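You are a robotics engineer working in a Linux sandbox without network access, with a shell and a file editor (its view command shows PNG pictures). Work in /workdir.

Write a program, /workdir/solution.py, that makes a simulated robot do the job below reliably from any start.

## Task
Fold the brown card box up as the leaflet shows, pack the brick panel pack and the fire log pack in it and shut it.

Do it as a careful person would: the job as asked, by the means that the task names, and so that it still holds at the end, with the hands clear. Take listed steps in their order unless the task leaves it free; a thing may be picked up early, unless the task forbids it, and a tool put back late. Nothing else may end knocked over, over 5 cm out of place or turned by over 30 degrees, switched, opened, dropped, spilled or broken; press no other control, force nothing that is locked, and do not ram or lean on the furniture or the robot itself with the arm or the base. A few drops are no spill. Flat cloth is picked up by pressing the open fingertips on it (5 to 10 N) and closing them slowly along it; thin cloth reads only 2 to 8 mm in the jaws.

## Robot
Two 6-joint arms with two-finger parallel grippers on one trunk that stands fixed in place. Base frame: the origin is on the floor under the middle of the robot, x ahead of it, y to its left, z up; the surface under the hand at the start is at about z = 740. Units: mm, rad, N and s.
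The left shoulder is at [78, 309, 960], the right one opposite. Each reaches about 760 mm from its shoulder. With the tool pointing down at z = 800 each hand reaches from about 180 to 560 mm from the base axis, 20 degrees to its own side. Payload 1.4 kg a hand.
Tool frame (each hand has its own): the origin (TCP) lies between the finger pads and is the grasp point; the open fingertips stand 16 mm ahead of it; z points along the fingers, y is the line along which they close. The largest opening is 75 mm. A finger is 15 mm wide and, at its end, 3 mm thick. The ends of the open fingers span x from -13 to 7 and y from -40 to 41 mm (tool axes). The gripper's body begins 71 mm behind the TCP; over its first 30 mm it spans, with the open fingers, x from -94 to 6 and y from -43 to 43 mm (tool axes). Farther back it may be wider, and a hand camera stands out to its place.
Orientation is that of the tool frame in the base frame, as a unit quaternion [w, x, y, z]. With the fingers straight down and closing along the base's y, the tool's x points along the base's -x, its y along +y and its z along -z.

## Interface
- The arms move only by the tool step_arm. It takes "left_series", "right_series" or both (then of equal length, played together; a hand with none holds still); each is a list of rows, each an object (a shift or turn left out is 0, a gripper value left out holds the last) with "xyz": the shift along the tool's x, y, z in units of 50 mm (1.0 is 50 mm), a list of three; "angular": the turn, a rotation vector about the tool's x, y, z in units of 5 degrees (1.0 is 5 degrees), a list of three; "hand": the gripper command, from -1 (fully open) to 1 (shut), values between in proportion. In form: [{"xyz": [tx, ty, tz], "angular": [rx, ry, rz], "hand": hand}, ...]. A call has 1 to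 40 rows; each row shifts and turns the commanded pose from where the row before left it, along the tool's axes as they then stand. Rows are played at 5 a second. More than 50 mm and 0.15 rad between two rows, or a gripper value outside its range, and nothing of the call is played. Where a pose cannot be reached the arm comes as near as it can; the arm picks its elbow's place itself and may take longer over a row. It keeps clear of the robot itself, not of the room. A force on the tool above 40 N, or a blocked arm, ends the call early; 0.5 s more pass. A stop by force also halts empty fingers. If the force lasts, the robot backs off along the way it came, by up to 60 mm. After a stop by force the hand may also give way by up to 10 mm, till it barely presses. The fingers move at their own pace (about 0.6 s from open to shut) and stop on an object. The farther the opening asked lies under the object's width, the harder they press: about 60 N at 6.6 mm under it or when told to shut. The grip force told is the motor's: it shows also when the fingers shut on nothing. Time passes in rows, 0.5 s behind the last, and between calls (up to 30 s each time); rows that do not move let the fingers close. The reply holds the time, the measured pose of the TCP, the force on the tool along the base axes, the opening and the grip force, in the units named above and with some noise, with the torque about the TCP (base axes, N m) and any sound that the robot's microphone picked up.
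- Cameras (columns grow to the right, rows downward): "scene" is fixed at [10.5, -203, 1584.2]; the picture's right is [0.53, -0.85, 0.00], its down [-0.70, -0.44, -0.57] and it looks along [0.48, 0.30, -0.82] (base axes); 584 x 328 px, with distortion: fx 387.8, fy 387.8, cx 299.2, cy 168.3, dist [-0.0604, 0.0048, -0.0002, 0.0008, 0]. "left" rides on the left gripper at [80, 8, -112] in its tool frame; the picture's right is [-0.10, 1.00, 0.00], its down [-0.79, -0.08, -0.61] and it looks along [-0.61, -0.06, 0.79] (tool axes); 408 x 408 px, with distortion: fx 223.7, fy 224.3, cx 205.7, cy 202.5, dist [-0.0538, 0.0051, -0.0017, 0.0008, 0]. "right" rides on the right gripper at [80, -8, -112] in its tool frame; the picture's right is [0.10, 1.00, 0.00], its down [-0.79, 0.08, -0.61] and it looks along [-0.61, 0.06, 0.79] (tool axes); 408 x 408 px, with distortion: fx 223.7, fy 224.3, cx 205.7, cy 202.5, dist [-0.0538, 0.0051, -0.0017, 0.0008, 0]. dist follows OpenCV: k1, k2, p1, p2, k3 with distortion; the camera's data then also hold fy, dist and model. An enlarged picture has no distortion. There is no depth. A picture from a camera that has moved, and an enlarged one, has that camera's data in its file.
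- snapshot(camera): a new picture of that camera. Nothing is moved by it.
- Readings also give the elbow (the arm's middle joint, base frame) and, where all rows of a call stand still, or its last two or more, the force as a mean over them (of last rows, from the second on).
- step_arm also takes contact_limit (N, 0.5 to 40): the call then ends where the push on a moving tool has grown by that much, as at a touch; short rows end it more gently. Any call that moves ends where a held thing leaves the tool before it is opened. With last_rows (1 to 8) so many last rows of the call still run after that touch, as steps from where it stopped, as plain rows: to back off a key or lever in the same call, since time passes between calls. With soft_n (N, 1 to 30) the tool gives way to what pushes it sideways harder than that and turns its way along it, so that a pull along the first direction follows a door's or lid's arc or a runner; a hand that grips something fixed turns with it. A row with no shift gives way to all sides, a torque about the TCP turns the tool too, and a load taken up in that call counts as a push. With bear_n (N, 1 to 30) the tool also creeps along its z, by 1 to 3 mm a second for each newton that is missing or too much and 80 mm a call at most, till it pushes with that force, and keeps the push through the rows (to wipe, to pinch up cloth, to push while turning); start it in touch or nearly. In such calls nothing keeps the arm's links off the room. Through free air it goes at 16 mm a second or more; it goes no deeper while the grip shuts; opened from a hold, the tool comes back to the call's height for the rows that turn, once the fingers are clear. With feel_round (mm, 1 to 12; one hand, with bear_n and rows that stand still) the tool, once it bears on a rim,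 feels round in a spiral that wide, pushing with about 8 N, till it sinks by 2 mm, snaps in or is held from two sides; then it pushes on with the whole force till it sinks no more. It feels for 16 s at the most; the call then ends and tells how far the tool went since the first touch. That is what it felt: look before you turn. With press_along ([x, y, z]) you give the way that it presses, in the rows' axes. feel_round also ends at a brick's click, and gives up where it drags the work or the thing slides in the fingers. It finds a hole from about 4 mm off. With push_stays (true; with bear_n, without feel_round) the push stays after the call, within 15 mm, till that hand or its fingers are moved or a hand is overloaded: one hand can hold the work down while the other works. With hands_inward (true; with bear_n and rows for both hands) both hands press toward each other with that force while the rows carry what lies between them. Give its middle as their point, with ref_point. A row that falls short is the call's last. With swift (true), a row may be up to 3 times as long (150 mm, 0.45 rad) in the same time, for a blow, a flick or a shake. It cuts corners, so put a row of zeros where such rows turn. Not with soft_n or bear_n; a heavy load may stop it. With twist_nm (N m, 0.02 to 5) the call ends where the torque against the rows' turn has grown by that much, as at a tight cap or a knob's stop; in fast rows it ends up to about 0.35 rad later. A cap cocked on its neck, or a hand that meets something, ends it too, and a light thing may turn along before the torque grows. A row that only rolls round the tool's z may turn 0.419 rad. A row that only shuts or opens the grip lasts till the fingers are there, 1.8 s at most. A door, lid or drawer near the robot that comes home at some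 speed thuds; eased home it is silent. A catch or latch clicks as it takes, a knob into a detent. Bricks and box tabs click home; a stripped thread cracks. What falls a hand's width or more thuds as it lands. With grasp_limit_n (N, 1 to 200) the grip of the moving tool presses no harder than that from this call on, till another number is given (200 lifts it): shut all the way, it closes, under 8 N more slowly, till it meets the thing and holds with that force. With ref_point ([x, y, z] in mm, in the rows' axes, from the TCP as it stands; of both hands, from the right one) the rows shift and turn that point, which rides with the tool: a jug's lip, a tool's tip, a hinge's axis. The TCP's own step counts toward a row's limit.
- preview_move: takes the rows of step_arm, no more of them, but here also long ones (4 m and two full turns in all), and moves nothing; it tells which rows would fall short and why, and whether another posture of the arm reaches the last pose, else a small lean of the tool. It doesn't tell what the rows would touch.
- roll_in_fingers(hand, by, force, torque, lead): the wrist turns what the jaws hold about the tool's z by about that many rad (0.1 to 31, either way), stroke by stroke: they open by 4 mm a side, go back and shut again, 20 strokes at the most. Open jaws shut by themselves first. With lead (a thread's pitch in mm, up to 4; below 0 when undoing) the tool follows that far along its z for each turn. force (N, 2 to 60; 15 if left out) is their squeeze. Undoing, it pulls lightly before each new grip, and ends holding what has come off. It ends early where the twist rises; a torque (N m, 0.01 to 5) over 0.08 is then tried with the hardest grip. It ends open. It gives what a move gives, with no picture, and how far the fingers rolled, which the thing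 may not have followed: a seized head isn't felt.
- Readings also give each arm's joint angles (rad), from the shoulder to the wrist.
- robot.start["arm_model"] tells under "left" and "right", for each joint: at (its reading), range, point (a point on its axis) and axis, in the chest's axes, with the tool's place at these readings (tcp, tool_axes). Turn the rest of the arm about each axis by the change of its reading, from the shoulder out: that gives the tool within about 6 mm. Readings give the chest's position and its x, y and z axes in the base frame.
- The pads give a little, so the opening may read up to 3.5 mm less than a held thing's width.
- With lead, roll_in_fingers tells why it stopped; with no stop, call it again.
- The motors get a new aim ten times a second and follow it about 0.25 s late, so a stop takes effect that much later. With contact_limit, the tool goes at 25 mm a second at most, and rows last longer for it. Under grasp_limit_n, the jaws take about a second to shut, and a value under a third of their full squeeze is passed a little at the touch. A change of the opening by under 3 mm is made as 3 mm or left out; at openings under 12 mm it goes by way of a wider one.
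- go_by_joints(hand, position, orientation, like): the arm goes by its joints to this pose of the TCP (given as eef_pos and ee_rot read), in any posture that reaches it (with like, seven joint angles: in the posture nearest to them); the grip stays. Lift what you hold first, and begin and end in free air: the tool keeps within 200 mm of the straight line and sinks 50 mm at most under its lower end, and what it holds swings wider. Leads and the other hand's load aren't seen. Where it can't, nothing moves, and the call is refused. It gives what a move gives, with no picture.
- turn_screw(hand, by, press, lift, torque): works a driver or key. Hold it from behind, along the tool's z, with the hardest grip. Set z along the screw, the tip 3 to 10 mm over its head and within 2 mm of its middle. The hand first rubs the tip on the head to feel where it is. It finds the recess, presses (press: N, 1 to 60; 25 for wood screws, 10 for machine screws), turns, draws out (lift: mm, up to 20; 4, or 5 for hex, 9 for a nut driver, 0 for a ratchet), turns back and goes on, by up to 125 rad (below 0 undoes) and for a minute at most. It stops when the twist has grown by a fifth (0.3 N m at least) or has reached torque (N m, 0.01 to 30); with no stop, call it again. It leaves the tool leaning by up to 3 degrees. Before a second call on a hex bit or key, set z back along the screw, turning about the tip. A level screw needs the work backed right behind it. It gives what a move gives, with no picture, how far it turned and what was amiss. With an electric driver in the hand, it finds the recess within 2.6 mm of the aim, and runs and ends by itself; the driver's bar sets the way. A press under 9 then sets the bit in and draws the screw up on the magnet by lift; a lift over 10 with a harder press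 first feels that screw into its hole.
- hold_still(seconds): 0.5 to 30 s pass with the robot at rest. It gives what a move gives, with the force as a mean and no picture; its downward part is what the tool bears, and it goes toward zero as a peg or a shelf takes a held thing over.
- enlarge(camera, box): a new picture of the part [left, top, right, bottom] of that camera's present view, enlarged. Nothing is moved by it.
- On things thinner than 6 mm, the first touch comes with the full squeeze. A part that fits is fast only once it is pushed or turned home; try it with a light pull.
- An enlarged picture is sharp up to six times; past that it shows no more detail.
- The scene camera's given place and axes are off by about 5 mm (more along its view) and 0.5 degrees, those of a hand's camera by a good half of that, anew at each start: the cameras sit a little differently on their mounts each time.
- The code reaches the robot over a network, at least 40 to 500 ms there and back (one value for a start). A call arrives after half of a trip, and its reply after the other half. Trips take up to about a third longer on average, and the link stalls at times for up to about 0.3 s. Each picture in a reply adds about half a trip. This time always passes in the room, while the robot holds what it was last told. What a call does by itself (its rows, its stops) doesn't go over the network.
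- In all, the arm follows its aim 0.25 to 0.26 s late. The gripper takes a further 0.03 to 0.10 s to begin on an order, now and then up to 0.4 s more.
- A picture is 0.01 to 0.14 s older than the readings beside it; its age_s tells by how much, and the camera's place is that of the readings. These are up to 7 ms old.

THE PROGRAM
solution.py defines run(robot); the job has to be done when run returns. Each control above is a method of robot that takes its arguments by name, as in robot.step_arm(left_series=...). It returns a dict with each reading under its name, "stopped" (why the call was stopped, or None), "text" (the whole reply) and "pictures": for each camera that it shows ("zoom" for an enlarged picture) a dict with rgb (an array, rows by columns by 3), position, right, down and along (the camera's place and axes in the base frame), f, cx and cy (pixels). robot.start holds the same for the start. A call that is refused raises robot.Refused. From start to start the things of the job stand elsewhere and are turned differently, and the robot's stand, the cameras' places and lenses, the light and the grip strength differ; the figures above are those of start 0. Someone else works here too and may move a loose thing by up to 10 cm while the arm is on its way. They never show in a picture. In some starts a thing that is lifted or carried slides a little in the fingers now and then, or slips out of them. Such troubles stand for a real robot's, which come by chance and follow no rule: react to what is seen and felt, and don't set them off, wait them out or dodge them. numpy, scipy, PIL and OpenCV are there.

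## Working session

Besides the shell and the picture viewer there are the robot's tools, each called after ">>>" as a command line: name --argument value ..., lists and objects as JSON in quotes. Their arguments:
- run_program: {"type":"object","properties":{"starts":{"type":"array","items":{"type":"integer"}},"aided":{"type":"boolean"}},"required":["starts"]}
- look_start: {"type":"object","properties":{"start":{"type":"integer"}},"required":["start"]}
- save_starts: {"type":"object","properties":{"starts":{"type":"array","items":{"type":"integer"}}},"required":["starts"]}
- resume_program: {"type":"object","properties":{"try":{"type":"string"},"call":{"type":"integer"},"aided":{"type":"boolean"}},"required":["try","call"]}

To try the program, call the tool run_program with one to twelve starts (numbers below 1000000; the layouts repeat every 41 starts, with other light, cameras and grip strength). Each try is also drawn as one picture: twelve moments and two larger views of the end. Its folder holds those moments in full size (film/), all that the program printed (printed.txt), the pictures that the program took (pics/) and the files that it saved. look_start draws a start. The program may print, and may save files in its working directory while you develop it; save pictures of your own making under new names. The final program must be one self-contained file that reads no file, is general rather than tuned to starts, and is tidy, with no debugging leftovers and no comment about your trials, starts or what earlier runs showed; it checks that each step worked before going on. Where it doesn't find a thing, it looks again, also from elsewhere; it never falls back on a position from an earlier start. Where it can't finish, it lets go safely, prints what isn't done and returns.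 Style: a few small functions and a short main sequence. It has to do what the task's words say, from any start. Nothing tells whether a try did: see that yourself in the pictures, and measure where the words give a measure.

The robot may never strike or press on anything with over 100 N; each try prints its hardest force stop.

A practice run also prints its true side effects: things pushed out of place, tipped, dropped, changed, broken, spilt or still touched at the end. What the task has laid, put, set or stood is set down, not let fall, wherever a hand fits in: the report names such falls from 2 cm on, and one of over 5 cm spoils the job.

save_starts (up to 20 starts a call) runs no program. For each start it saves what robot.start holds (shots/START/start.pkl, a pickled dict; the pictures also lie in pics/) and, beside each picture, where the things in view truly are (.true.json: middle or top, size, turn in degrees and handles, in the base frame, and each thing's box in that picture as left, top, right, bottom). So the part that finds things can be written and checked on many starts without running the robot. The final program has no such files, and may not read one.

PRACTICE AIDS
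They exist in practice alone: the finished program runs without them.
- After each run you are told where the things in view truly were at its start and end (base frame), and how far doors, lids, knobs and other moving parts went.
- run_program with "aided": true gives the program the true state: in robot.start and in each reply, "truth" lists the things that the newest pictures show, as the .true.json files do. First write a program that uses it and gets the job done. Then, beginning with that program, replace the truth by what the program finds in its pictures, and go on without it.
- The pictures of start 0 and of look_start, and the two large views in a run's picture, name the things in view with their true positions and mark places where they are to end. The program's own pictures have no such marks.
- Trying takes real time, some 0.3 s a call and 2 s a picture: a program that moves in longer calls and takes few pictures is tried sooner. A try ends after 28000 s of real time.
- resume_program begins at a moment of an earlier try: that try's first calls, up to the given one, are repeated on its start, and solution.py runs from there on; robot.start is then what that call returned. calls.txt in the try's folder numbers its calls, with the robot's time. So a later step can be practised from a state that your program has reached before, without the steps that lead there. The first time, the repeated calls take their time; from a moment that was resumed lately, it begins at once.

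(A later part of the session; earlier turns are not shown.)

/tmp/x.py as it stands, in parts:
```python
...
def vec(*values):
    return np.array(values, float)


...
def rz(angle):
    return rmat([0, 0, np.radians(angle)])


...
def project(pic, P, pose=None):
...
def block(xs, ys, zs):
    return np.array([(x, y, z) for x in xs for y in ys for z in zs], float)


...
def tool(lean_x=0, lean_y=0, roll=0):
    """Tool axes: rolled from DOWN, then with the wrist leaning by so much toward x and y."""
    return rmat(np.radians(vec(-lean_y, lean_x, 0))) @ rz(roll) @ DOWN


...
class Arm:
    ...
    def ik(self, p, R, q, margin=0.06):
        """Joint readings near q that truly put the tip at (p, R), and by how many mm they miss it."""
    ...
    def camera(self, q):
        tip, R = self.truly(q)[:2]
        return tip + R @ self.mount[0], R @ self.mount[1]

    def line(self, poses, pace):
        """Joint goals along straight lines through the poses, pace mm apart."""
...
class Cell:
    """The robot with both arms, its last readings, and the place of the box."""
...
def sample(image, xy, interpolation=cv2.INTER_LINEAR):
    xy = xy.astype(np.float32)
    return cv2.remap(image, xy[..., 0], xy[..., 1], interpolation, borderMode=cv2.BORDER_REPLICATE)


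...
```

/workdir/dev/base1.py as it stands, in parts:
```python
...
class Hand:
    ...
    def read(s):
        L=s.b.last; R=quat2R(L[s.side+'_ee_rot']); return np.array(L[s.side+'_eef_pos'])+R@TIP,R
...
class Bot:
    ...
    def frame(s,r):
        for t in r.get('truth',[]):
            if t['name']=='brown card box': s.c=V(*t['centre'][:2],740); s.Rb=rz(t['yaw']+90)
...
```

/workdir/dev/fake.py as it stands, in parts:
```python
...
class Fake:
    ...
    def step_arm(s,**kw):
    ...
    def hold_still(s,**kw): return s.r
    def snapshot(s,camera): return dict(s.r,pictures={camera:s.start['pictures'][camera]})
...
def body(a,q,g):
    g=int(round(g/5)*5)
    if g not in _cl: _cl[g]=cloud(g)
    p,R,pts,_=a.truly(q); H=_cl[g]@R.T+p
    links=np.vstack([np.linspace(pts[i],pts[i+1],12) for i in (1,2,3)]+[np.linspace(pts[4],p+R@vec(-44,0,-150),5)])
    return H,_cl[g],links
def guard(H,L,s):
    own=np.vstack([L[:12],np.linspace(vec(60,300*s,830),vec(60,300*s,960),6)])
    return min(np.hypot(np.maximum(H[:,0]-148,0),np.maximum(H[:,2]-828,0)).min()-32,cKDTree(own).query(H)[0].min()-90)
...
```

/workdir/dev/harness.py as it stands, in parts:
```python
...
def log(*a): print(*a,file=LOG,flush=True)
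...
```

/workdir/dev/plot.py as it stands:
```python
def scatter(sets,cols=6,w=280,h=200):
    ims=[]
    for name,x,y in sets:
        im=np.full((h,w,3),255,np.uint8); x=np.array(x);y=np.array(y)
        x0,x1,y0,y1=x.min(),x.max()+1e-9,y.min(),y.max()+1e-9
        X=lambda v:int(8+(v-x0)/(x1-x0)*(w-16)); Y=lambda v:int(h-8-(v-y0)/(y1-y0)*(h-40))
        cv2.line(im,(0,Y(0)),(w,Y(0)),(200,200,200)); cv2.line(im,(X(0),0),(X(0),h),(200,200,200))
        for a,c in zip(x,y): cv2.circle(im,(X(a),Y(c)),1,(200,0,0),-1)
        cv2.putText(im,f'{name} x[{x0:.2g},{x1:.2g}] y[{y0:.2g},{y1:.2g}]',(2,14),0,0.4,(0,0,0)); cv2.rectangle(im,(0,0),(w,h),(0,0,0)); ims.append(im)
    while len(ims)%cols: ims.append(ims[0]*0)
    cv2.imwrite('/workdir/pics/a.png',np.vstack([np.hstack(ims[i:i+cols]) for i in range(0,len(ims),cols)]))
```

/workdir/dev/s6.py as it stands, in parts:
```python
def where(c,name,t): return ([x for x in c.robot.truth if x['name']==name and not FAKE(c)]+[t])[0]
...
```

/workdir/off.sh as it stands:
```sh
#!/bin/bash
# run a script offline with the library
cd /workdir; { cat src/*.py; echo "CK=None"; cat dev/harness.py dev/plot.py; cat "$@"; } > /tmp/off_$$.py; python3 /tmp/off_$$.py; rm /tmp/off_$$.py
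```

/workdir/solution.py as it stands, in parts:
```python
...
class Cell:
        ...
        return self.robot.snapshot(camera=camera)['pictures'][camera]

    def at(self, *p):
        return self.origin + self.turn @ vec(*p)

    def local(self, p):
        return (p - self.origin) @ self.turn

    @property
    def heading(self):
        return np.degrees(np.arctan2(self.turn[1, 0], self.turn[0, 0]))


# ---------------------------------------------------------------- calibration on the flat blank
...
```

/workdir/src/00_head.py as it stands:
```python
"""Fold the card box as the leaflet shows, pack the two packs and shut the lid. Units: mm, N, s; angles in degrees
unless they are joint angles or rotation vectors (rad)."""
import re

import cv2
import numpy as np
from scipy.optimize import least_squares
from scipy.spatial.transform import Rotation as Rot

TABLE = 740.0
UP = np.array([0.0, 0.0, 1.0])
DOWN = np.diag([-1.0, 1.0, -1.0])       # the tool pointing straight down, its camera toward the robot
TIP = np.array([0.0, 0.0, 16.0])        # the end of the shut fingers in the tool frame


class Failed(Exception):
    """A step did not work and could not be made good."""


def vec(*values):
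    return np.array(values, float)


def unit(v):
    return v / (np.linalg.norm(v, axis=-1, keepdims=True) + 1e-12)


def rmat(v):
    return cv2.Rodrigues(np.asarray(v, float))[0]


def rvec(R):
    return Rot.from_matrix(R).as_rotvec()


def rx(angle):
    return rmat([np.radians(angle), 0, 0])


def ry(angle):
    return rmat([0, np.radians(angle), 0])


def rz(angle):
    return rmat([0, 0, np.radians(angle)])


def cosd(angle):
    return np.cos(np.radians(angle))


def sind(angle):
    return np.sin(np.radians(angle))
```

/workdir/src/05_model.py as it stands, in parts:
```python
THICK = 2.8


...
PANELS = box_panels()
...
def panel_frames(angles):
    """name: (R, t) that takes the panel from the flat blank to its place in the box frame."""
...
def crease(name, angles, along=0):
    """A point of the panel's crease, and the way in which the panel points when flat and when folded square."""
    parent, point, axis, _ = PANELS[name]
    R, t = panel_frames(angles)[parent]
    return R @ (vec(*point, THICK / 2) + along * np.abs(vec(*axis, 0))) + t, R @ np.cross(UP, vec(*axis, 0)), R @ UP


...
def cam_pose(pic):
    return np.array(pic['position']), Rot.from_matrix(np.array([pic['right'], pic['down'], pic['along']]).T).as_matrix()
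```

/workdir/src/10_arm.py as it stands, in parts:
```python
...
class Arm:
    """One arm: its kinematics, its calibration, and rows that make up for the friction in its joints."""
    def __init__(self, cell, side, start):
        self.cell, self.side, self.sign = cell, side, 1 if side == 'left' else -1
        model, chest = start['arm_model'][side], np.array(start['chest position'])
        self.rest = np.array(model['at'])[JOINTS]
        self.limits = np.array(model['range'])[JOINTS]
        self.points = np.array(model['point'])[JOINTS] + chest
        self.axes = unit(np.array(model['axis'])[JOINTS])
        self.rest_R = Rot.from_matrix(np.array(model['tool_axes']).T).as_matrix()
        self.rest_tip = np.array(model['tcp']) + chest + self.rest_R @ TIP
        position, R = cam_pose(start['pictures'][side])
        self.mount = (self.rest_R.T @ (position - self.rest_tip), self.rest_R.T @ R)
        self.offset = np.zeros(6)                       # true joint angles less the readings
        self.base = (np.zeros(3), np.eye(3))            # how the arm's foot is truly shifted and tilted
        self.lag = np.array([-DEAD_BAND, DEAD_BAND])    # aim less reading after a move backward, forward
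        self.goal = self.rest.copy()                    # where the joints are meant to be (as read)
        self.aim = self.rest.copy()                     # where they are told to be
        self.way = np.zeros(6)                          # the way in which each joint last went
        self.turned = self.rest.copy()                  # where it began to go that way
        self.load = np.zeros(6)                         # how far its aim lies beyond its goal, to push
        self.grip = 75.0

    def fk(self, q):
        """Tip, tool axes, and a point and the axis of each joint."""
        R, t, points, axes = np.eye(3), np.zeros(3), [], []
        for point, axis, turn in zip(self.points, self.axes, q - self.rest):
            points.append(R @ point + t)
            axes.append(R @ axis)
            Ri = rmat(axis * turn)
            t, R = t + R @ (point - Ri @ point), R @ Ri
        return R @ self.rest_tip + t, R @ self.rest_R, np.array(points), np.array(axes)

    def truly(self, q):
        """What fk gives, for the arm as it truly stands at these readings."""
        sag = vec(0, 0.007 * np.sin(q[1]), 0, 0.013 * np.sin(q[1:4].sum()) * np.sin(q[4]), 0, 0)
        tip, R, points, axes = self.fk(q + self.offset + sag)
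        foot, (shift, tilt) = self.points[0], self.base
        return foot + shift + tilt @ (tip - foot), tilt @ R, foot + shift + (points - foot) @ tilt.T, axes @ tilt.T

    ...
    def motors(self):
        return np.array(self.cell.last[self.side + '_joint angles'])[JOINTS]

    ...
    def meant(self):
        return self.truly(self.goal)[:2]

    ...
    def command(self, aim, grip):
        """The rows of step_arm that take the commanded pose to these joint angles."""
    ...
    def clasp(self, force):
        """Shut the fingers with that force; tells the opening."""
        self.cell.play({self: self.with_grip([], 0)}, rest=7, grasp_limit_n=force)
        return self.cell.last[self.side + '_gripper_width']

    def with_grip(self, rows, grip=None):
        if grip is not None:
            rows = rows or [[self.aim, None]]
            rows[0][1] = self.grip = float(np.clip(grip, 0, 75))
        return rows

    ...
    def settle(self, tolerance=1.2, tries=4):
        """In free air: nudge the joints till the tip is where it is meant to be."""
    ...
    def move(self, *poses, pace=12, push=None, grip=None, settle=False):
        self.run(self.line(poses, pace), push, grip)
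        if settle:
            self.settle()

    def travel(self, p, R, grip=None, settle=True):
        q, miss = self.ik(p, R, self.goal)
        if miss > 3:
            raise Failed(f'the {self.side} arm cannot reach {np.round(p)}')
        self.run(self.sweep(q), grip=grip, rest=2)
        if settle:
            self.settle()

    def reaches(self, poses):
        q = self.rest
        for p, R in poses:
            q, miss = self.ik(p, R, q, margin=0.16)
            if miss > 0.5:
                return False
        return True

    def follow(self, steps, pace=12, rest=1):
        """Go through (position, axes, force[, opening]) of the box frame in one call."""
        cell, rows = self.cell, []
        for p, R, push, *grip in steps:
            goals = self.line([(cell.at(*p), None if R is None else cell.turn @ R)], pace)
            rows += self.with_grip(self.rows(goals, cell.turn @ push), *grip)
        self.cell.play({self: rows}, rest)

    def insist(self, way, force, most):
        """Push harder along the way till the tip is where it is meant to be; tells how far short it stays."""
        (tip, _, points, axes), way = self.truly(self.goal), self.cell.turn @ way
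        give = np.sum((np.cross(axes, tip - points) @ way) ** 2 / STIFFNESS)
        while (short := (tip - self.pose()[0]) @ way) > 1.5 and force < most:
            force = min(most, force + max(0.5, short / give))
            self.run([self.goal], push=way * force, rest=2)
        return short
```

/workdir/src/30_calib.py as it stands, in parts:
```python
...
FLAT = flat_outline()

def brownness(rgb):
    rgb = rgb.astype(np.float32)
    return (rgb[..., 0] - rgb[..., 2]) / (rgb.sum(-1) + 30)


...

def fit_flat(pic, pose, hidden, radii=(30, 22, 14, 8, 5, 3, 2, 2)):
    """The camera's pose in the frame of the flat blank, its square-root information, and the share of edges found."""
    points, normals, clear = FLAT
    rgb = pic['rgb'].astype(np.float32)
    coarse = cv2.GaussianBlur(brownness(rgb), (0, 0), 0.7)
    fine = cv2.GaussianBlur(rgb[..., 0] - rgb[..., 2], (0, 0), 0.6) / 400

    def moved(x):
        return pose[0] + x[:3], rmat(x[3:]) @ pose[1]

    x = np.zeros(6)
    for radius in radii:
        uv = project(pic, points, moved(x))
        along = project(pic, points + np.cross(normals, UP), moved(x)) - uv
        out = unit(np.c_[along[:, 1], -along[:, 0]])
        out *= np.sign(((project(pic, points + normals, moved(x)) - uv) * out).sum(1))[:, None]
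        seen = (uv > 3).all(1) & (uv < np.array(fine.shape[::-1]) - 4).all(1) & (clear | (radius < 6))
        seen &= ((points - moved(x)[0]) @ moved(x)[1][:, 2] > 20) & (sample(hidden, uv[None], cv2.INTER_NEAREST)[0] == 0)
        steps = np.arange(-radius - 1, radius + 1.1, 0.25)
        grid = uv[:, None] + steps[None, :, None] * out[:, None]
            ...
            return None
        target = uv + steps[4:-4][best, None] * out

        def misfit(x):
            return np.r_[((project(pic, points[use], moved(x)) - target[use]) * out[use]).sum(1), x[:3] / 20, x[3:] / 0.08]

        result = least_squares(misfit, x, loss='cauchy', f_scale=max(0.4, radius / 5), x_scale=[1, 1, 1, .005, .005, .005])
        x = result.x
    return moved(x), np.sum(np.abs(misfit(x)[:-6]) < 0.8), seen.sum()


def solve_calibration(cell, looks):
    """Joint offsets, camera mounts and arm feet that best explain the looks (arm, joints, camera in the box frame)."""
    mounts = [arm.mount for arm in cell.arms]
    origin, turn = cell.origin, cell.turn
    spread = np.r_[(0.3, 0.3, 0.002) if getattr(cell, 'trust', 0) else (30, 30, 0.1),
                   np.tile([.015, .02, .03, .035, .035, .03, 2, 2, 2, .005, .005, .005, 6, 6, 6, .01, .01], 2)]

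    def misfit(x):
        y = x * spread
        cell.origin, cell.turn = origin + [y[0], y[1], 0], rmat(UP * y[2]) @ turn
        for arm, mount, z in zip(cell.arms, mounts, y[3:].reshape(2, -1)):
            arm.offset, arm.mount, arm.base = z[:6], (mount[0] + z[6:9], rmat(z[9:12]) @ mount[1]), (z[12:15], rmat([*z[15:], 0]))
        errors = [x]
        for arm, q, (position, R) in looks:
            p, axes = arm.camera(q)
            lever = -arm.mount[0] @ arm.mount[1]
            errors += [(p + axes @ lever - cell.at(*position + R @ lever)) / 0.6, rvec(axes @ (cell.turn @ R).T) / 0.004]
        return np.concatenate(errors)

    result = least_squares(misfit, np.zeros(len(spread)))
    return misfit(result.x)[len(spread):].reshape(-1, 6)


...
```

View /workdir/pics/a.png

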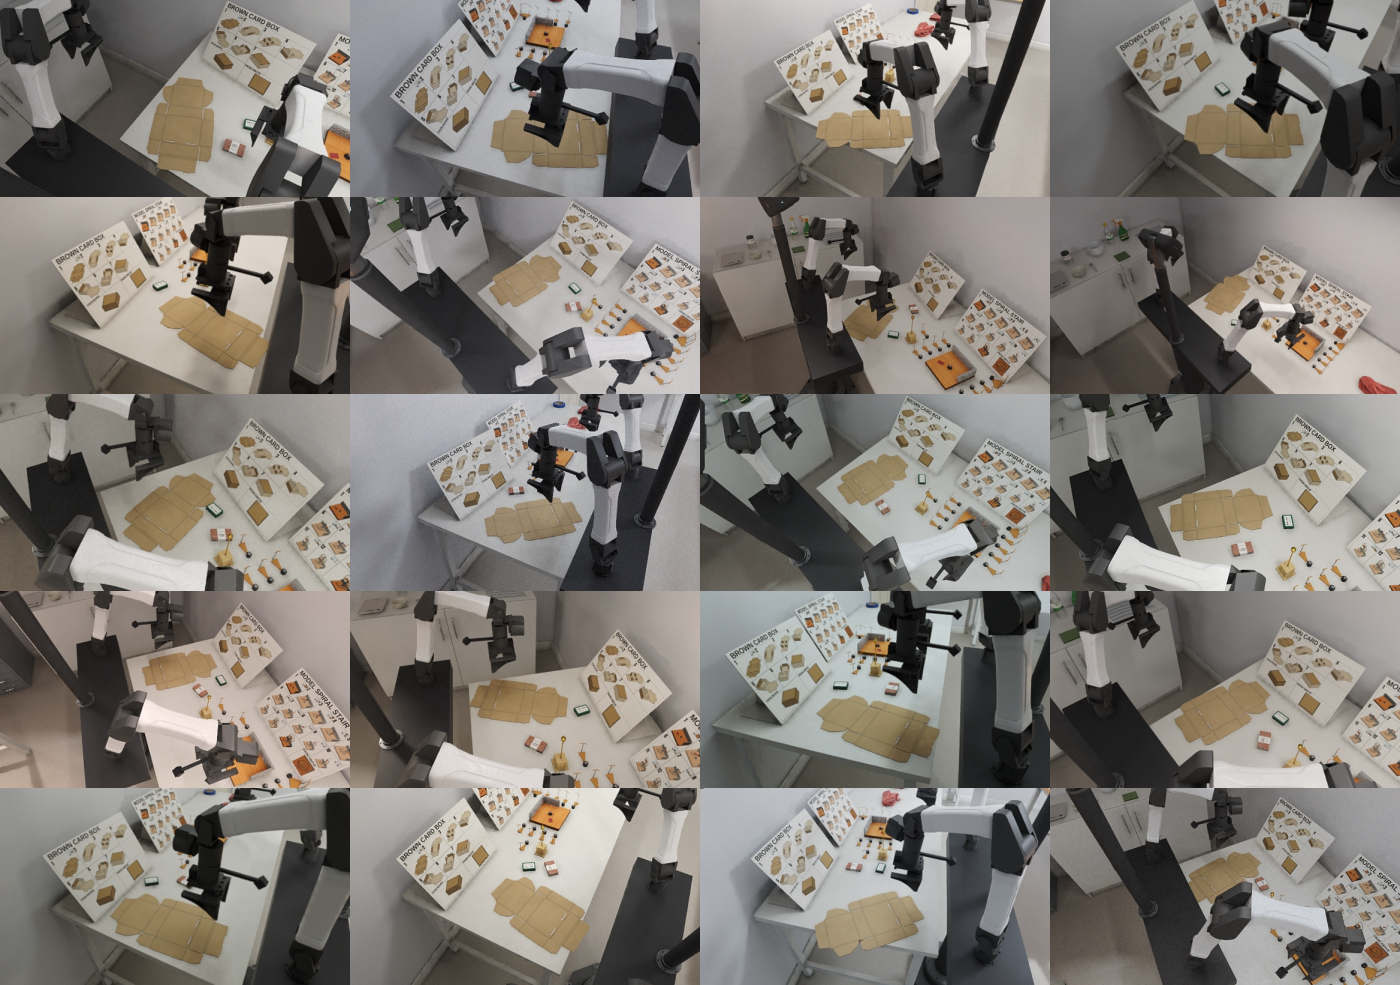

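```bash
cd /workdir && cat > /tmp/l.py <<'E'
ims=[]
for s in (1,9,19):
    st=pickle.load(open(f'/workdir/shots/{s}/start.pkl','rb'))
    for cam in ('right',):
        pic=st['pictures'][cam]; im=cv2.resize(pic['rgb'][:,:,::-1],None,fx=1.2,fy=1.2)
        for x,col in ((455,(0,0,255)),(505,(255,0,0))):
            a,b=(project(pic,np.array([[x,-209,745],[x,-209,926.]]))*1.2).astype(int); cv2.line(im,tuple(a),tuple(b),col,1)
        ims.append(im)
cv2.imwrite('/workdir/pics/a.png',np.hstack(ims))
E
./off.sh /tmp/l.py; grep -h -i "click\|sound" runs/04[0-3]*/log.txt runs/053*/log.txt | cut -c1-260 | head
```

```text
#269 582s R[-60.2  -0.2  11. ] e[ -1.9  -0.3 -11. ] w9.1 box(381,-56,742;89) FW=90 IW=100 LB=83 LF=90 LS=89 RB=85 RS=89 WT=80 heard: click, click
```

View /workdir/pics/a.png

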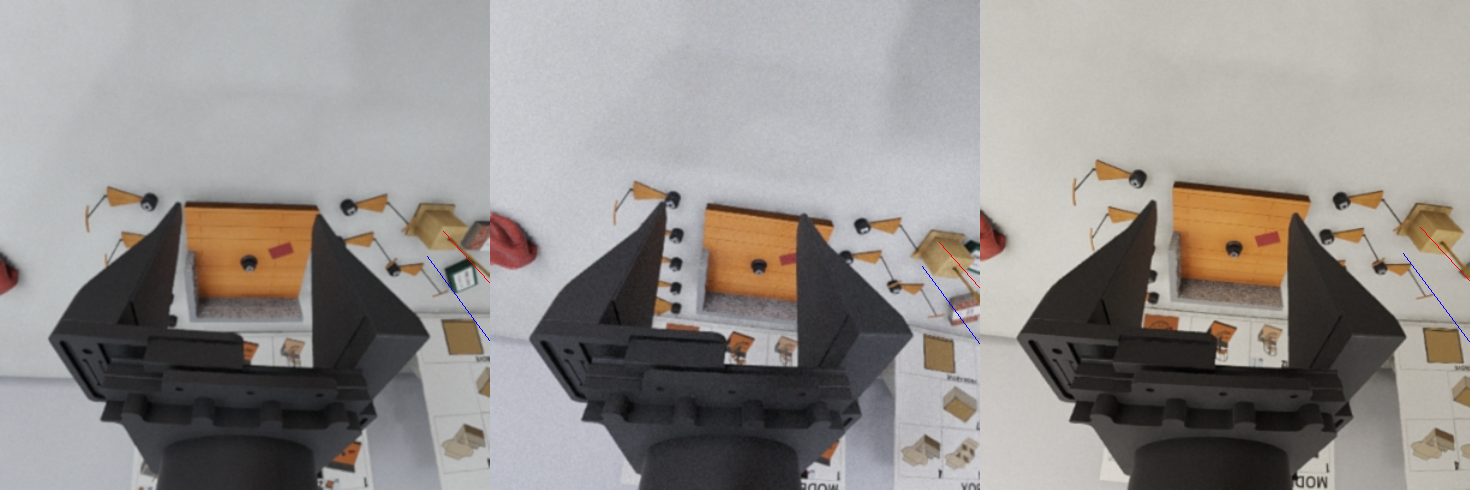

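```bash
cd /workdir && cat > /tmp/l.py <<'E'
import json,glob
np.set_printoptions(precision=2)
crops=[]
for s in range(20):
    st=pickle.load(open(f'/workdir/shots/{s}/start.pkl','rb'))
    for cam in ('scene','right','left'):
        pic=st['pictures'][cam]; T=json.load(open(f'/workdir/shots/{s}/pics/000_{cam}.true.json'))['things']
        L=np.log(pic['rgb'].astype(np.float32)+8); lum=L.mean(-1); o=''
        grey=(np.abs(L[...,0]-L[...,2])<0.3)&(np.abs(L[...,0]-L[...,1])<0.2)
        white=np.median(L[grey&(lum>np.percentile(lum[grey],60))],0)
        for t in T:
            if t['name'] in('brown card box','brick panel pack','fire log pack'):
                P=vec(*t['centre'])+block(np.linspace(-.4,.4,15)*t['size'][0],np.linspace(-.35,.35,9)*t['size'][1],[t['size'][2]/2])@rz(t['yaw']).T
                c=sample(L-white,project(pic,P)[None])[0]
                if 'box' in t['name']: c=np.median(c,0); o+=f" card{vec(c[0]-c[2],c[0]-c[1],c.mean())}"
                else:
                    x0,y0,x1,y1=t['box']; cx,cy=(x0+x1)//2,(y0+y1)//2; im=np.pad(pic['rgb'],((40,40),(40,40),(0,0)))[cy+5:cy+75,cx+5:cx+75]
                    if im.shape[:2]==(70,70): crops.append(cv2.resize(im[:,:,::-1],(140,140)))
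        if o: print(s,cam,np.exp(white).astype(int),o)
crops=crops[:40]; crops+=[crops[0]*0]*(40-len(crops))
cv2.imwrite('/workdir/pics/a.png',np.vstack([np.hstack(crops[i:i+10]) for i in range(0,40,10)]))
E
./off.sh /tmp/l.py
```

```text
0 scene [180 177 171]  card[ 0.43  0.14 -0.34]
0 right [219 213 207]  card[ 0.45  0.15 -0.48]Traceback (most recent call last):
  File "/tmp/off_8868.py", line 730, in <module>
    x0,y0,x1,y1=t['box']; cx,cy=(x0+x1)//2,(y0+y1)//2; im=np.pad(pic['rgb'],((40,40),(40,40),(0,0)))[cy+5:cy+75,cx+5:cx+75]
                ~^^^^^^^
KeyError: 'box'
```

View /workdir/pics/a.png

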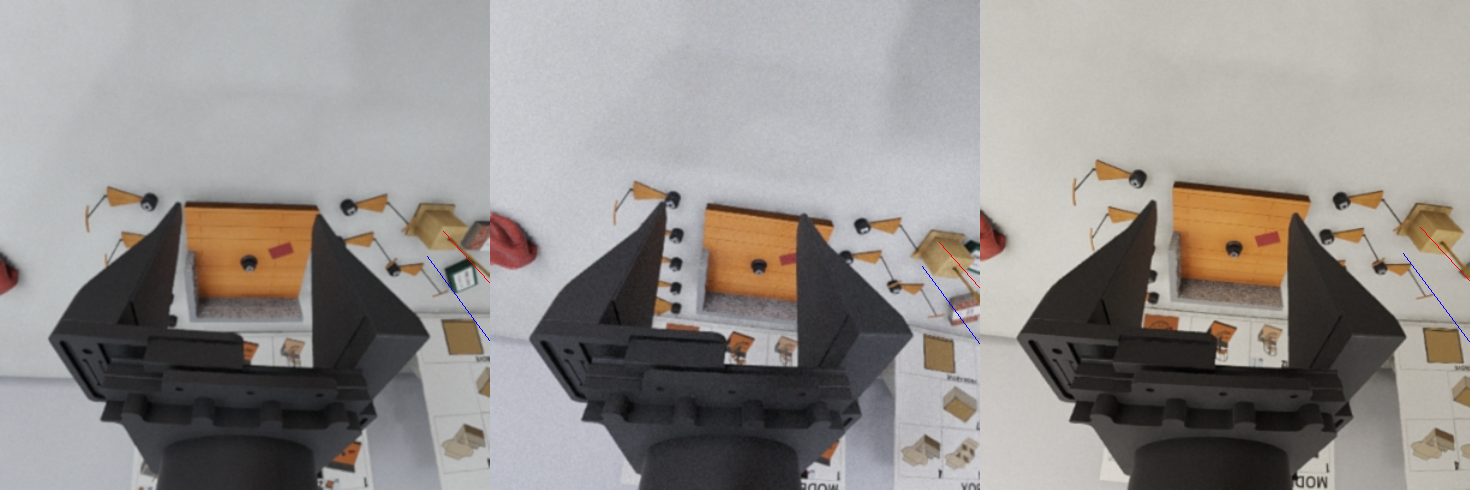

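```bash
cd /workdir && cat > /tmp/l.py <<'E'
exec(open('/workdir/dev/fake.py').read().split('from scipy.spatial import cKDTree')[1].split('def boxcloud')[0])
from scipy.spatial import cKDTree
st=pickle.load(open('/workdir/shots/0/start.pkl','rb'))
class Rb: start=st
c=Cell(Rb); L,R=c.arms
print(np.degrees(L.limits).T)
def t(a,p,az,lean):
    A=rz(az)@tool(-lean); q,m=a.ik(vec(*p),A,a.rest,0.16); H,_,K=body(a,q,75); cam=a.camera(q)[0]
    print(a.side,p,az,lean,'miss %.1f'%m,np.degrees(q),'guard %.0f'%guard(H,K,a.sign),'cam',cam); return H,K
for yc in (0,100):
  for x,z,lean in ((320,1040,24),(340,1060,22),(320,1000,28)):
    H1,K1=t(L,(x,yc+165,z),-45,lean); H2,K2=t(R,(x,yc-165,z),45,lean); print('  gap',cKDTree(H1).query(H2)[0].min())
t(L,(340,260,1040),0,22)
for p,az,lean in (((340,-300,1040),0,25),((370,-80,1040),-35,22),((340,-450,1040),30,25),((340,-380,1000),0,0),((450,-200,1060),20,10)): t(R,p,az,lean)
E
./off.sh /tmp/l.py
```

```text
[[-148.  -88.    2.  -88.    2. -118.]
 [ 173.  118.  175.   88.  178.  118.]]
left (320, 165, 1040) -45 24 miss 0.0 [ 25.2  -6.4  94.   69.5  82.1 -18.2] guard 40 cam [ 236.8  258.6 1123.3]
right (320, -165, 1040) 45 24 miss 0.0 [ 25.2  -6.5  94.   69.5  82.1 -18.2] guard 40 cam [ 236.9 -258.9 1124.3]
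  gap 160.97051275364876
left (340, 165, 1060) -45 22 miss 0.0 [ 23.9   0.8  81.8  76.4  82.3 -19.7] guard 39 cam [ 258.9  256.5 1147.6]
right (340, -165, 1060) 45 22 miss 0.0 [ 23.9   0.8  81.9  76.4  82.2 -19.7] guard 39 cam [ 259.  -256.8 1148.6]
  gap 156.23620195935118
left (320, 165, 1000) -45 28 miss 0.0 [ 24.2 -11.8 108.9  56.2  80.4 -18.5] guard 39 cam [ 232.9  262.5 1074.4]
right (320, -165, 1000) 45 28 miss 0.0 [ 24.2 -11.8 108.9  56.3  80.4 -18.6] guard 39 cam [ 232.9 -262.9 1075.4]
  gap 170.76207055191122
left (320, 265, 1040) -45 24 miss 0.0 [  2.7 -10.3  96.8  75.1  74.1 -39.7] guard 57 cam [ 236.8  358.6 1123.3]
right (320, -65, 1040) 45 24 miss 0.0 [41.8  5.2 82.6 67.9 88.7 -2.9] guard 59 cam [ 236.9 -158.9 1124.3]
  gap 160.96798753697655
left (340, 265, 1060) -45 22 miss 10.4 [  3.4  -3.2  85.3  78.8  75.6 -39.4] guard 63 cam [ 264.8  356.1 1146.3]
right (340, -65, 1060) 45 22 miss 0.0 [39.6 12.5 68.7 76.6 88.  -5. ] guard 45 cam [ 259.  -156.8 1148.6]
  gap 155.99927986184807
left (320, 265, 1000) -45 28 miss 0.0 [  0.5 -15.  110.6  63.4  70.8 -40.9] guard 52 cam [ 232.9  362.5 1074.4]
right (320, -65, 1000) 45 28 miss 0.0 [41.6 -0.4 99.  53.2 88.4 -3. ] guard 71 cam [ 232.9 -162.9 1075.4]
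  gap 170.75901729680993
left (340, 260, 1040) 0 22 miss 0.0 [ 9.  -7.2 94.3 70.9 93.4  8.4] guard 33 cam [ 218.   267.3 1127.6]
right (340, -300, 1040) 0 25 miss 0.0 [ -0.  -10.9  98.2  67.5  90.   -0. ] guard 37 cam [ 213.4 -307.7 1122.1]
right (370, -80, 1040) -35 22 miss 91.3 [ 39.3  25.6  51.4  78.8 111.1  73.2] guard 144 cam [ 303.4   14.8 1140.6]
right (340, -450, 1040) 30 25 miss 14.6 [-34.2   5.2  81.5  78.8  67.6 -62. ] guard 123 cam [ 241.2 -524.7 1121.8]
right (340, -380, 1000) 0 0 miss 36.8 [-13.9  14.2  79.7  78.8  90.  -13.9] guard 32 cam [ 276.2 -391.7 1116.3]
right (450, -200, 1060) 20 10 miss 127.7 [14.5 50.2 24.1 78.8 89.  -5.4] guard 39 cam [ 442.9 -219.7 1081.1]
```

```bash
cd /workdir && cp -r src src_old1 && cat > src/20_cell.py <<'E'
class Cell:
    """The robot with both arms, its last readings, and what is known of the things on the table."""

    def __init__(self, robot):
        self.robot, self.last = robot, robot.start
        self.left, self.right = Arm(self, 'left', robot.start), Arm(self, 'right', robot.start)
        self.arms = (self.left, self.right)
        self.origin, self.turn = vec(450, 0, TABLE), np.eye(3)   # the box frame, till the box is found
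        self.angles = dict.fromkeys(PANELS, 0.0)
        self.packs = {}                                          # name: [x, y, heading]
        self.obstacles = np.zeros((0, 3))
        self.middle = 0.0                                        # y of the place where the box is folded
        self.white = {}                                          # camera: the colour of the table
        self.sessions = []                                       # the calibration's looks at the blank
        self.clicks = 0

    def play(self, series, rest=1, **options):
        """Play each arm's [aim, opening] together. What slides out between the fingers is no reason to stop."""
        count = max(map(len, series.values())) + rest
        series = {arm: rows + [[rows[-1][0], None]] * (count - len(rows)) for arm, rows in series.items()}
        done = 0
        while done < count:
            calls, ends, aims = {arm.side + '_series': [] for arm in series}, [], [arm.aim for arm in series]
            while done + len(ends) < count and max(ends, default=0) < 36:
                parts = [arm.command(*rows[done + len(ends)]) for arm, rows in series.items()]
                for rows, part in zip(calls.values(), parts):
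                    rows += part + [{'xyz': [0, 0, 0]}] * (max(map(len, parts)) - len(part))
                ends.append(len(rows))
            try:
                self.last = self.robot.step_arm(**calls, **options)
            except self.robot.Refused as refusal:
                for arm, aim in zip(series, aims):
                    arm.aim, arm.goal = aim, arm.motors()
                raise Failed(f'a move was refused: {refusal}')
            self.clicks += self.last['text'].count('click')
            stop = self.last['stopped'] or ('out of reach' if 'out of reach' in self.last['text'] else '')
            if stop:
                for arm in series:
                    arm.aim = arm.motors()
                if 'left the tool' not in stop:
                    for arm in series:
                        arm.goal = arm.aim
                    raise Failed('a move was stopped: ' + stop)
                ends = [end for end in ends if end < int(re.search(r'row (\d+)', stop).group(1))]
            done += len(ends)

    def wait(self, seconds):
        self.last = self.robot.hold_still(seconds=seconds)

    def at(self, *p):
        return self.origin + self.turn @ vec(*p)

    def local(self, p):
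        return (p - self.origin) @ self.turn

    @property
    def heading(self):
        return np.degrees(np.arctan2(self.turn[1, 0], self.turn[0, 0]))

    @property
    def place(self):
        return vec(*self.origin[:2], self.heading)

    @place.setter
    def place(self, place):
        self.origin, self.turn = vec(*place[:2], TABLE), rz(place[2])


E
cat > src/25_sight.py <<'E'
# ---------------------------------------------------------------- seeing

def sample(image, xy, interpolation=cv2.INTER_LINEAR):
    xy = xy.astype(np.float32)
    return cv2.remap(image, xy[..., 0], xy[..., 1], interpolation)


def ramp(value, low, high):
    return np.clip((value - low) / (high - low), 0, 1)


class View:
    """A new picture, the place of its camera, and its colours against those of the table."""

    def __init__(self, cell, arm=None):
        camera = arm.side if arm else 'scene'
        self.pic = cell.robot.snapshot(camera=camera)['pictures'][camera]
        self.arm, self.joints = arm, arm and arm.joints()
        self.pose = arm.camera(self.joints) if arm else cam_pose(self.pic)
        self.hidden = np.zeros(self.pic['rgb'].shape[:2], np.uint8)
        for solid in hand_solids(arm.grip) if arm else []:
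            outline = project(self.pic, np.c_[solid[:, :2], np.maximum(solid[:, 2], -125)], arm.mount)
            cv2.fillConvexPoly(self.hidden, cv2.convexHull(outline.clip(-999, 999).astype(np.int32)), 1)
        self.hidden = cv2.dilate(self.hidden, np.ones((15, 15)))
        self.measure(cell.white, camera)

    def measure(self, whites, camera):
        tone = np.log(cv2.GaussianBlur(self.pic['rgb'].astype(np.float32), (0, 0), 0.7) + 8)
        if camera not in whites:
            grey = tone[(np.ptp(tone, axis=-1) < 0.3) & (self.hidden == 0)]
            whites[camera] = np.median(grey[grey.sum(1) > np.percentile(grey.sum(1), 60)], 0)
        r, g, b = np.moveaxis(tone - whites[camera], -1, 0)
        self.warm, self.red, self.light = r - b, r - g, (r + g + b) / 3

    def likeness(self, thing):
        """For each pixel from 1 (the thing's colour) to -1 (another); 0 where it can't be told."""
        lit = ramp(self.light, -1.4, -1.1)
        grey = (1 - ramp(np.abs(self.warm), 0.08, 0.34)) * (1 - ramp(np.abs(self.red), 0.08, 0.2)) * lit
        card = ramp(self.warm, 0.08, 0.34) * ramp(self.warm - 2 * self.red, -0.12, -0.02) * lit
        if thing == 'card':
            return card - grey
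        if thing == 'brick panel pack':
            own = ramp(self.red, 0.12, 0.25) * ramp(2 * self.red - self.warm, 0.02, 0.15)
        else:
            own = ramp(-self.red, 0.06, 0.2) * ramp(-self.light, 0.3, 0.6)
        return own - 0.6 * card - 0.15 * grey

    def values(self, image, points):
        """What the image holds where these points are seen; 0 where they are out of sight."""
        ahead = (points - self.pose[0]) @ self.pose[1]
        xy = project(self.pic, points, self.pose)
        xy[ahead[..., 2] < 0.6 * np.linalg.norm(ahead[..., :2], axis=-1)] = -9
        return sample((image * (self.hidden == 0)).astype(np.float32), xy)


def grid(centre, half, step):
    """Points on the table in a square round the centre; rows run along y."""
    ticks = np.arange(-(half // step), half // step + 1) * step
    x, y = np.meshgrid(centre[0] + ticks, centre[1] + ticks)
    return np.stack([x, y, np.full_like(x, TABLE, float)], -1)


class Chart:
    """A view's likeness to a thing, spread out on the table's plane."""

    def __init__(self, view, thing, centre, half, step):
        points = grid(centre, half, step)
        self.weight, self.corner, self.step = view.values(view.likeness(thing), points), points[0, 0, :2], step
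        self.eye = view.pose[0]

    def silhouette(self, faces):
        mask = np.zeros(self.weight.shape, np.uint8)
        for face in faces:
            flat = self.eye[:2] + (face - self.eye)[:, :2] * (self.eye[2] - TABLE) / np.maximum(self.eye[2] - face[:, 2:], 20)
            cv2.fillPoly(mask, [np.round((flat - self.corner) / self.step * 16).astype(np.int32)], 1, shift=4)
        return mask

    def match(self, faces):
        """The area of the thing's colour, less that of other colours, in the silhouette of these faces."""
        return float(np.vdot(self.weight, self.silhouette(faces))) * self.step ** 2


def placed(faces, place):
    turn = rz(place[2]).T
    return [face @ turn + vec(*place[:2], TABLE) for face in faces]


def search(views, thing, faces, centre, reach, headings):
    """The place [x, y, heading] within reach of the centre where the faces cover most of the thing's colour."""
    half = reach + 1.5 * np.abs(np.vstack(faces)).max()
    charts, points = [Chart(view, thing, centre, half, 4) for view in views], grid(centre, half, 4)[..., :2]
    near, found = np.abs(points - centre[:2]).max(-1) <= reach, []
    for heading in headings:
        there = placed(faces, (*centre[:2], heading))
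        match = sum(cv2.filter2D(chart.weight, -1, chart.silhouette(there).astype(np.float32), borderType=cv2.BORDER_CONSTANT)
                    for chart in charts)[near]
        found.append((match.max(), *points[near][match.argmax()], heading))
    return vec(*max(found)[1:])


def climb(score, x, steps):
    """Pattern search from x for the highest score, with ever finer steps."""
    best = score(x)
    for scale in (1, 0.5, 0.25, 0.125):
        for _ in range(12):
            before = best
            for step in np.diag(steps) * scale:
                best, x = max([(best, x), (score(x + step), x + step), (score(x - step), x - step)], key=lambda pair: pair[0])
            if best == before:
                break
    return x, best


def box_faces(angles):
    frames = panel_frames(angles)
    return [np.c_[panel[3], np.full(len(panel[3]), THICK / 2)] @ frames[name][0].T + frames[name][1]
            for name, panel in PANELS.items()]


def locate_box(cell, views, names=(), reach=130, turns=range(-48, 49, 6)):
    """Find the box, and how far the named panels are folded; these keep their angles where they can't be seen.
    Tells how well the pictures bear it out, from -1 to 1."""
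    names, expected = list(names), vec(*[cell.angles[name] for name in names])
    place = search(views, 'card', box_faces(cell.angles), cell.place, reach, cell.heading + np.array(turns))
    charts = [Chart(view, 'card', place, 350, 1.25) for view in views]

    def faces(x):
        return placed(box_faces({**cell.angles, **dict(zip(names, x[3:]))}), x)

    def score(x):
        there = faces(x)
        return sum(chart.match(there) for chart in charts) - 4 * np.abs(x[3:] - expected).sum() + 50 * x[3:].clip(max=0).sum()

    fits = []
    for start in (place, cell.place):
        x = np.r_[start, expected]
        for i in list(range(3, len(x))) * 2:
            x = max((np.r_[x[:i], angle, x[i + 1:]] for angle in [x[i], *range(0, 130, 8)]), key=score)
        fits.append(climb(score, x, [4, 4, 2] + [8] * len(names)))
    x = max(fits, key=lambda fit: fit[1])[0]
    cell.place = x[:3]
    cell.angles.update(zip(names, x[3:]))
    under = np.concatenate([chart.weight[chart.silhouette(faces(x)) > 0] for chart in charts])
    return under.sum() / (np.abs(under).sum() + 0.1 * len(under) + 1)


def pack_faces(name):
    length, width, height = PACKS[name]
    corners = block((-length / 2, length / 2), (-width / 2, width / 2), (0, height))
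    return [corners[list(face)] for face in ((1, 3, 7, 5), (0, 1, 3, 2), (4, 5, 7, 6), (0, 1, 5, 4), (2, 3, 7, 6))]


def locate_pack(cell, views, name, centre, reach):
    """Look for the pack within reach of the centre; tells whether it is there."""
    faces = pack_faces(name)
    place = search(views, name, faces, centre, reach, range(0, 180, 12))
    if np.abs(cell.local(vec(*place[:2], TABLE))[:2]).max() < 64:
        faces = [face + THICK * UP for face in faces]
    charts = [Chart(view, name, place, 100, 0.8) for view in views]
    place, _ = climb(lambda x: sum(chart.match(placed(faces, x)) for chart in charts), place, [4, 4, 6])
    cell.seen = share = max(chart.weight[chart.silhouette(placed(faces, place)) > 0].mean() for chart in charts)
    if share > 0.25:
        cell.packs[name] = place
    return share > 0.25


def left_edge(view):
    """The y at which the table ends on the left."""
    points = grid((430, 300), 200, 2)[:, 30:170]
    grey = view.values(-view.likeness('card'), points) > 0.7
    light = view.values(view.light, points)
    drop = np.where(grey[:-6] & grey[6:], light[:-6] - light[6:], 0).clip(-0.3, 0.3).mean(1)
    return points[3 + drop.argmax(), 0, 1]


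def map_obstacles(cell, views):
    """Points in what stands on the table beside the box and the packs: where no view sees the bare table behind."""
    floor = grid((520, -290), 300, 5)
    bare = [cv2.erode(((view.likeness('card') < -0.6) & (view.light > -0.6) & (view.hidden == 0)).astype(np.uint8), np.ones((7, 7)))
            for view in views]
    known = np.zeros(floor.shape[:2], np.uint8)
    for face in placed(box_faces(cell.angles), cell.place) + [placed(pack_faces(name), at)[0] for name, at in cell.packs.items()]:
        cv2.fillPoly(known, [np.round((face[:, :2] - floor[0, 0, :2]) / 5).astype(np.int32)], 1)
    solid, points = cv2.dilate(known, np.ones((7, 7))) == 0, []
    solid &= sum(view.values(np.ones_like(view.light), floor) > 0.5 for view in views) >= 2
    for height in range(5, 230, 10):
        for view, mask in zip(views, bare):
            solid &= view.values(mask, floor + UP * height) < 0.5
        points.append(floor[solid] + UP * height)
    return np.vstack(points)


E
python3 - <<'E'
import re
s=open('/workdir/src/30_calib.py').read()
head=s[:s.index('def brownness')]
fit=s[s.index('def fit_flat'):s.index('def solve_calibration')]
fit=fit.replace('''def fit_flat(pic, pose, hidden, radii=(30, 22, 14, 8, 5, 3, 2, 2)):
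    """The camera's pose in the frame of the flat blank, its square-root information, and the share of edges found."""
    points, normals, clear = FLAT
    rgb = pic['rgb'].astype(np.float32)
    coarse = cv2.GaussianBlur(brownness(rgb), (0, 0), 0.7)
''','''def fit_flat(cell, view):
    """The camera's pose in the frame of the flat blank, from the blank's edges; None if too few of them are found."""
    (points, normals, clear), pic, hidden = FLAT, view.pic, view.hidden
    rgb, pose = pic['rgb'].astype(np.float32), (cell.local(view.pose[0]), cell.turn.T @ view.pose[1])
    coarse = cv2.GaussianBlur((rgb[..., 0] - rgb[..., 2]) / (rgb.sum(-1) + 30), (0, 0), 0.7)
''').replace('for radius in radii:','for radius in (30, 22, 14, 8, 5, 3, 2, 2):').replace('''    return moved(x), np.sum(np.abs(misfit(x)[:-6]) < 0.8), seen.sum()''','''    return moved(x) if np.sum(np.abs(misfit(x)[:-6]) < 0.8) > max(60, 0.6 * seen.sum()) else None''')
rest='''def solve_calibration(cell, sessions):
    """Joint offsets, camera mounts and arm feet that best explain the sessions, each of them a place of the blank
    and the looks (view, camera in the box frame) taken of it. Tells the last session's misfit, in expected errors."""
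    spread = np.r_[np.tile([.015, .02, .03, .035, .035, .03, 2, 2, 2, .005, .005, .005, 6, 6, 6, .01, .01], 2),
                   np.tile(PLACE_SPREAD, len(sessions))]

    def misfit(x):
        y, errors = x * spread, [x]
        for arm, z in zip(cell.arms, y[:34].reshape(2, -1)):
            arm.offset, arm.base = z[:6], (z[12:15], rmat([*z[15:], 0]))
            arm.mount = (arm.given_mount[0] + z[6:9], rmat(z[9:12]) @ arm.given_mount[1])
        for (place, looks), change in zip(sessions, y[34:].reshape(-1, 3)):
            cell.place = place + change
            for view, (position, R) in looks:
                p, axes = view.arm.camera(view.joints)
                lever = -view.arm.mount[0] @ view.arm.mount[1]
                errors += [(p + axes @ lever - cell.at(*position + R @ lever)) / 0.6, rvec(axes @ (cell.turn @ R).T) / 0.004]
        return np.concatenate(errors)

    errors = misfit(least_squares(misfit, np.zeros(len(spread))).x)
    return np.sqrt(np.mean(errors[-6 * len(sessions[-1][1]):] ** 2))


def looks_at_blank(arm):
    """Pictures of the flat blank with the hand turned every way, and where each was truly taken from."""
    cell, looks = arm.cell, []
    heading = np.degrees(np.arctan2(*(cell.origin - arm.points[0])[1::-1]))
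    for u, v, z, *attitude in [(0, 0, 130, -20, 0, 0), (60, 40, 70, -12, 33, 40), (-40, 60, 60, -10, -28, -40),
                               (60, -40, 60, -10, 0, -70), (-30, -40, 60, -45, 0, 0), (0, 40, 50, 0, 10, 70)]:
        R = rz(heading) @ tool(*attitude)
        for back in range(0, 150, 30):
            p = cell.at(u, v, z) - rz(heading)[:, 0] * back
            q, miss = arm.ik(p, R, arm.goal, margin=0.12)
            if miss < 1:
                break
        if miss < 1 and room(arm, q, 0) > 8:
            arm.travel(p, R, grip=0)
            view = peer(arm)
            looks.append((view, fit_flat(cell, view)))
    away(arm)
    return [look for look in looks if look[1]]


def calibrate(cell):
    """Find the flat blank, and use it to learn where the hands and their cameras truly are."""
    for attempt in range(4):
        views = overview(cell, aside=(0, 90, -90, 0)[attempt])
        if locate_box(cell, views + [View(cell)], reach=300, turns=range(-180, 180, 5)) < 0.3:
            continue
        for arm in cell.arms:
            away(arm)
        left, right = looks_at_blank(cell.left), looks_at_blank(cell.right)
        sessions = cell.sessions + [(cell.place, left + right)]
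        if min(len(left), len(right)) >= 3 and solve_calibration(cell, sessions) < 2.5:
            cell.sessions = sessions
            return
    raise Failed('the flat box was not found')


'''
open('/workdir/src/30_calib.py','w').write(head+'PLACE_SPREAD = (30, 30, 6)\n\n\n'+fit+rest)
s=open('/workdir/src/10_arm.py').read()
s=s.replace("self.mount = (self.rest_R.T @ (position","self.mount = self.given_mount = (self.rest_R.T @ (position")
open('/workdir/src/10_arm.py','w').write(s+'\n')
s=open('/workdir/src/05_model.py').read()
s=s.replace("THICK = 2.8\n","# ---------------------------------------------------------------- shapes\n\nTHICK = 2.8\nPACKS = {'brick panel pack': (81, 48, 16), 'fire log pack': (62, 42, 17)}\n",1)
open('/workdir/src/05_model.py','w').write(s)
E
cat > src/08_hand.py <<'E'
def block(xs, ys, zs):
    return np.array([(x, y, z) for x in xs for y in ys for z in zs], float)


def hand_solids(opening):
    """The hand as convex pieces, in tool axes from the tip."""
    sections = [(0, -5, 3), (-26, -29, 6), (-48, -50, 15), (-65, -93, 23.5), (-82, -93, 23.5)]   # z, least x, thickness
    solids = [np.vstack([block((x, 6.5), (s * opening / 2, s * (opening / 2 + t)), (z,)) for z, x, t in pair])
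              for s in (1, -1) for pair in zip(sections, sections[1:])]
    return solids + [block((-90, 7), (-44, 44), (-78, -102)), block((-93, -15), (-29, 29), (-102, -160))]


CAMERA_SOLIDS = [block((60, 108), (-30, 30), (-112, -160)), block((-20, 80), (-8, 8), (-140, -160))]


def tool(lean_x=0, lean_y=0, roll=0):
    """Tool axes: rolled from DOWN, then with the wrist leaning by so much toward x and y."""
    return rmat(np.radians(vec(-lean_y, lean_x, 0))) @ rz(roll) @ DOWN


def crosswise(*attitude):
    """Such tool axes of the room, in the frame of the box when it lies crosswise with its lid to the left."""
    return rz(-90) @ tool(*attitude)


def foremost(R, way, y=(-3, 3)):
    """The corner of the fingers' end that lies foremost along the way, from the tip."""
    corners = block((-5, 6.5), y, (0,)) @ R.T
    return corners[np.argmax(corners @ way)]


E
cat > src/28_moves.py <<'E'
# ---------------------------------------------------------------- getting about

def room(arm, q, opening):
    """How far hand and forearm are from what stands on the table, from the table and from the robot itself."""
    tip, R, joints, _ = arm.truly(q)
    solids = hand_solids(opening) + CAMERA_SOLIDS
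    low, high = (np.array([end(solid, 0) for solid in solids])[:, None] for end in (np.min, np.max))

    def gap(points):
        local = (points - tip) @ R
        return np.linalg.norm(np.maximum(np.maximum(low - local, local - high), 0), axis=-1).min(initial=999)

    corners = np.vstack(solids)
    corners = corners[corners[:, 2] < -55] @ R.T + tip
    near = arm.cell.obstacles[np.linalg.norm(arm.cell.obstacles - joints[4], axis=1) < 300]
    forearm = cdist(np.linspace(joints[2], joints[4], 16), near).min(initial=999) - 44
    upper_arm = gap(np.r_[np.linspace(joints[1], joints[2], 8), np.linspace(joints[1], joints[1] - 130 * UP, 5)]) - 82
    stand = np.hypot(np.maximum(corners[:, 0] - 148, 0), np.maximum(corners[:, 2] - 828, 0)).min() - 26
    return min(gap(near), forearm, upper_arm, stand, corners[:, 2].min() - TABLE + 5)


def within_reach(arm, R, *points):
    """These tool axes, leaning toward the arm's foot as far as it takes to reach all the points (box frame)."""
    cell = arm.cell
    back = unit((cell.local(arm.points[0]) - points[0]) * [1, 1, 0])
    for lean in range(0, 45, 3):
        leaning = rmat(np.cross(UP, back) * np.radians(lean)) @ R
        if arm.reaches([(cell.at(*p - 12 * back), cell.turn @ leaning) for p in points]):
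            return leaning
    raise Failed(f'the {arm.side} arm cannot reach the box at {np.round(points[0])}')


def rise(arm, height):
    p = arm.meant()[0]
    if p[2] < TABLE + height - 1:
        arm.move((p + UP * min(10, TABLE + height - p[2]), None), (vec(*p[:2], TABLE + height), None), pace=20)


def go(arm, p, R, height, grip=0):
    """Up to that height, over, and down to the point p of the box frame."""
    cell = arm.cell
    rise(arm, height)
    arm.travel(cell.at(*p[:2], height), cell.turn @ R, grip=grip, settle=False)
    arm.move((cell.at(*p), None), pace=20, settle=True)


def hold(arm, u, v, R, height=75, force=20):
    """Press the shut fingers on the card."""
    R = within_reach(arm, R, vec(u, v, 0), vec(u, v, height))
    p = vec(u, v, THICK - foremost(R, -UP)[2])
    go(arm, p + 7 * UP, R, height)
    arm.follow([(p, None, -UP * f) for f in (1, force / 2, force)], pace=4)


def post(arm, x, y, azimuth, lean, height=285):
    """Go high above the table, with the camera looking toward the azimuth."""
    rise(arm, 95)
    p, leaning = vec(x, y, TABLE + height), [rz(azimuth) @ tool(-lean - more) for more in range(0, 30, 2)]
    arm.travel(p, next((R for R in leaning if arm.reaches([(p, R)])), leaning[-1]), grip=75, settle=False)


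def away(arm):
    post(arm, 310, arm.cell.middle + 250 * arm.sign, -25 * arm.sign, 21)


def peer(arm):
    arm.cell.wait(0.6)
    return View(arm.cell, arm)


def overview(cell, aside=0):
    """Both hands' views of the place where the box is folded."""
    for arm in sorted(cell.arms, key=lambda arm: -arm.meant()[0][2]):
        post(arm, 310, cell.middle + aside + 170 * arm.sign, -45 * arm.sign, 21)
    cell.wait(0.6)
    return [View(cell, arm) for arm in cell.arms]


def look(cell, names=()):
    """See where the box is and how far the named panels are folded."""
    for aside in (0, 50, -50):
        if locate_box(cell, overview(cell, aside), names) > 0.6:
            return
    raise Failed('the box is not to be seen')


def let_go(cell):
    """Take the load off both hands, open them and lift them clear."""
    for arm in cell.arms:
        try:
            arm.goal = arm.joints()
            arm.run([arm.goal], rest=2)
            arm.run([arm.goal], grip=min(75, cell.last[arm.side + '_gripper_width'] + 16), rest=3)
            rise(arm, 130)
        except Failed as trouble:
            print(trouble)


E
cat > src/40_packs.py <<'E'
# ---------------------------------------------------------------- the packs

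def survey(cell):
    """The right hand's views of the table beside the box."""
    arm, views = cell.right, []
    rise(arm, 150)
    for spot in ((330, -70, 10, 28), (330, -280, 0, 24), (310, -450, 25, 26), (300, -380, 0, 6, 220)):
        post(arm, *spot)
        views.append(peer(arm))
    return views


def find_pack(cell, name, views=None):
    """Look for the pack all over the table, and if need be from other places."""
    for more in (lambda: views or survey(cell), lambda: overview(cell) + [View(cell)], lambda: survey(cell)):
        if locate_pack(cell, more(), name, vec(490, cell.middle - 190), 330):
            return
    raise Failed(f'the {name} is not to be seen')


def still_there(arm, name):
    """A look from where the hand is; tells whether the pack lies where it is believed to."""
    before = arm.cell.packs[name]
    return locate_pack(arm.cell, [peer(arm)], name, before, 24) and np.linalg.norm((arm.cell.packs[name] - before)[:2]) < 14


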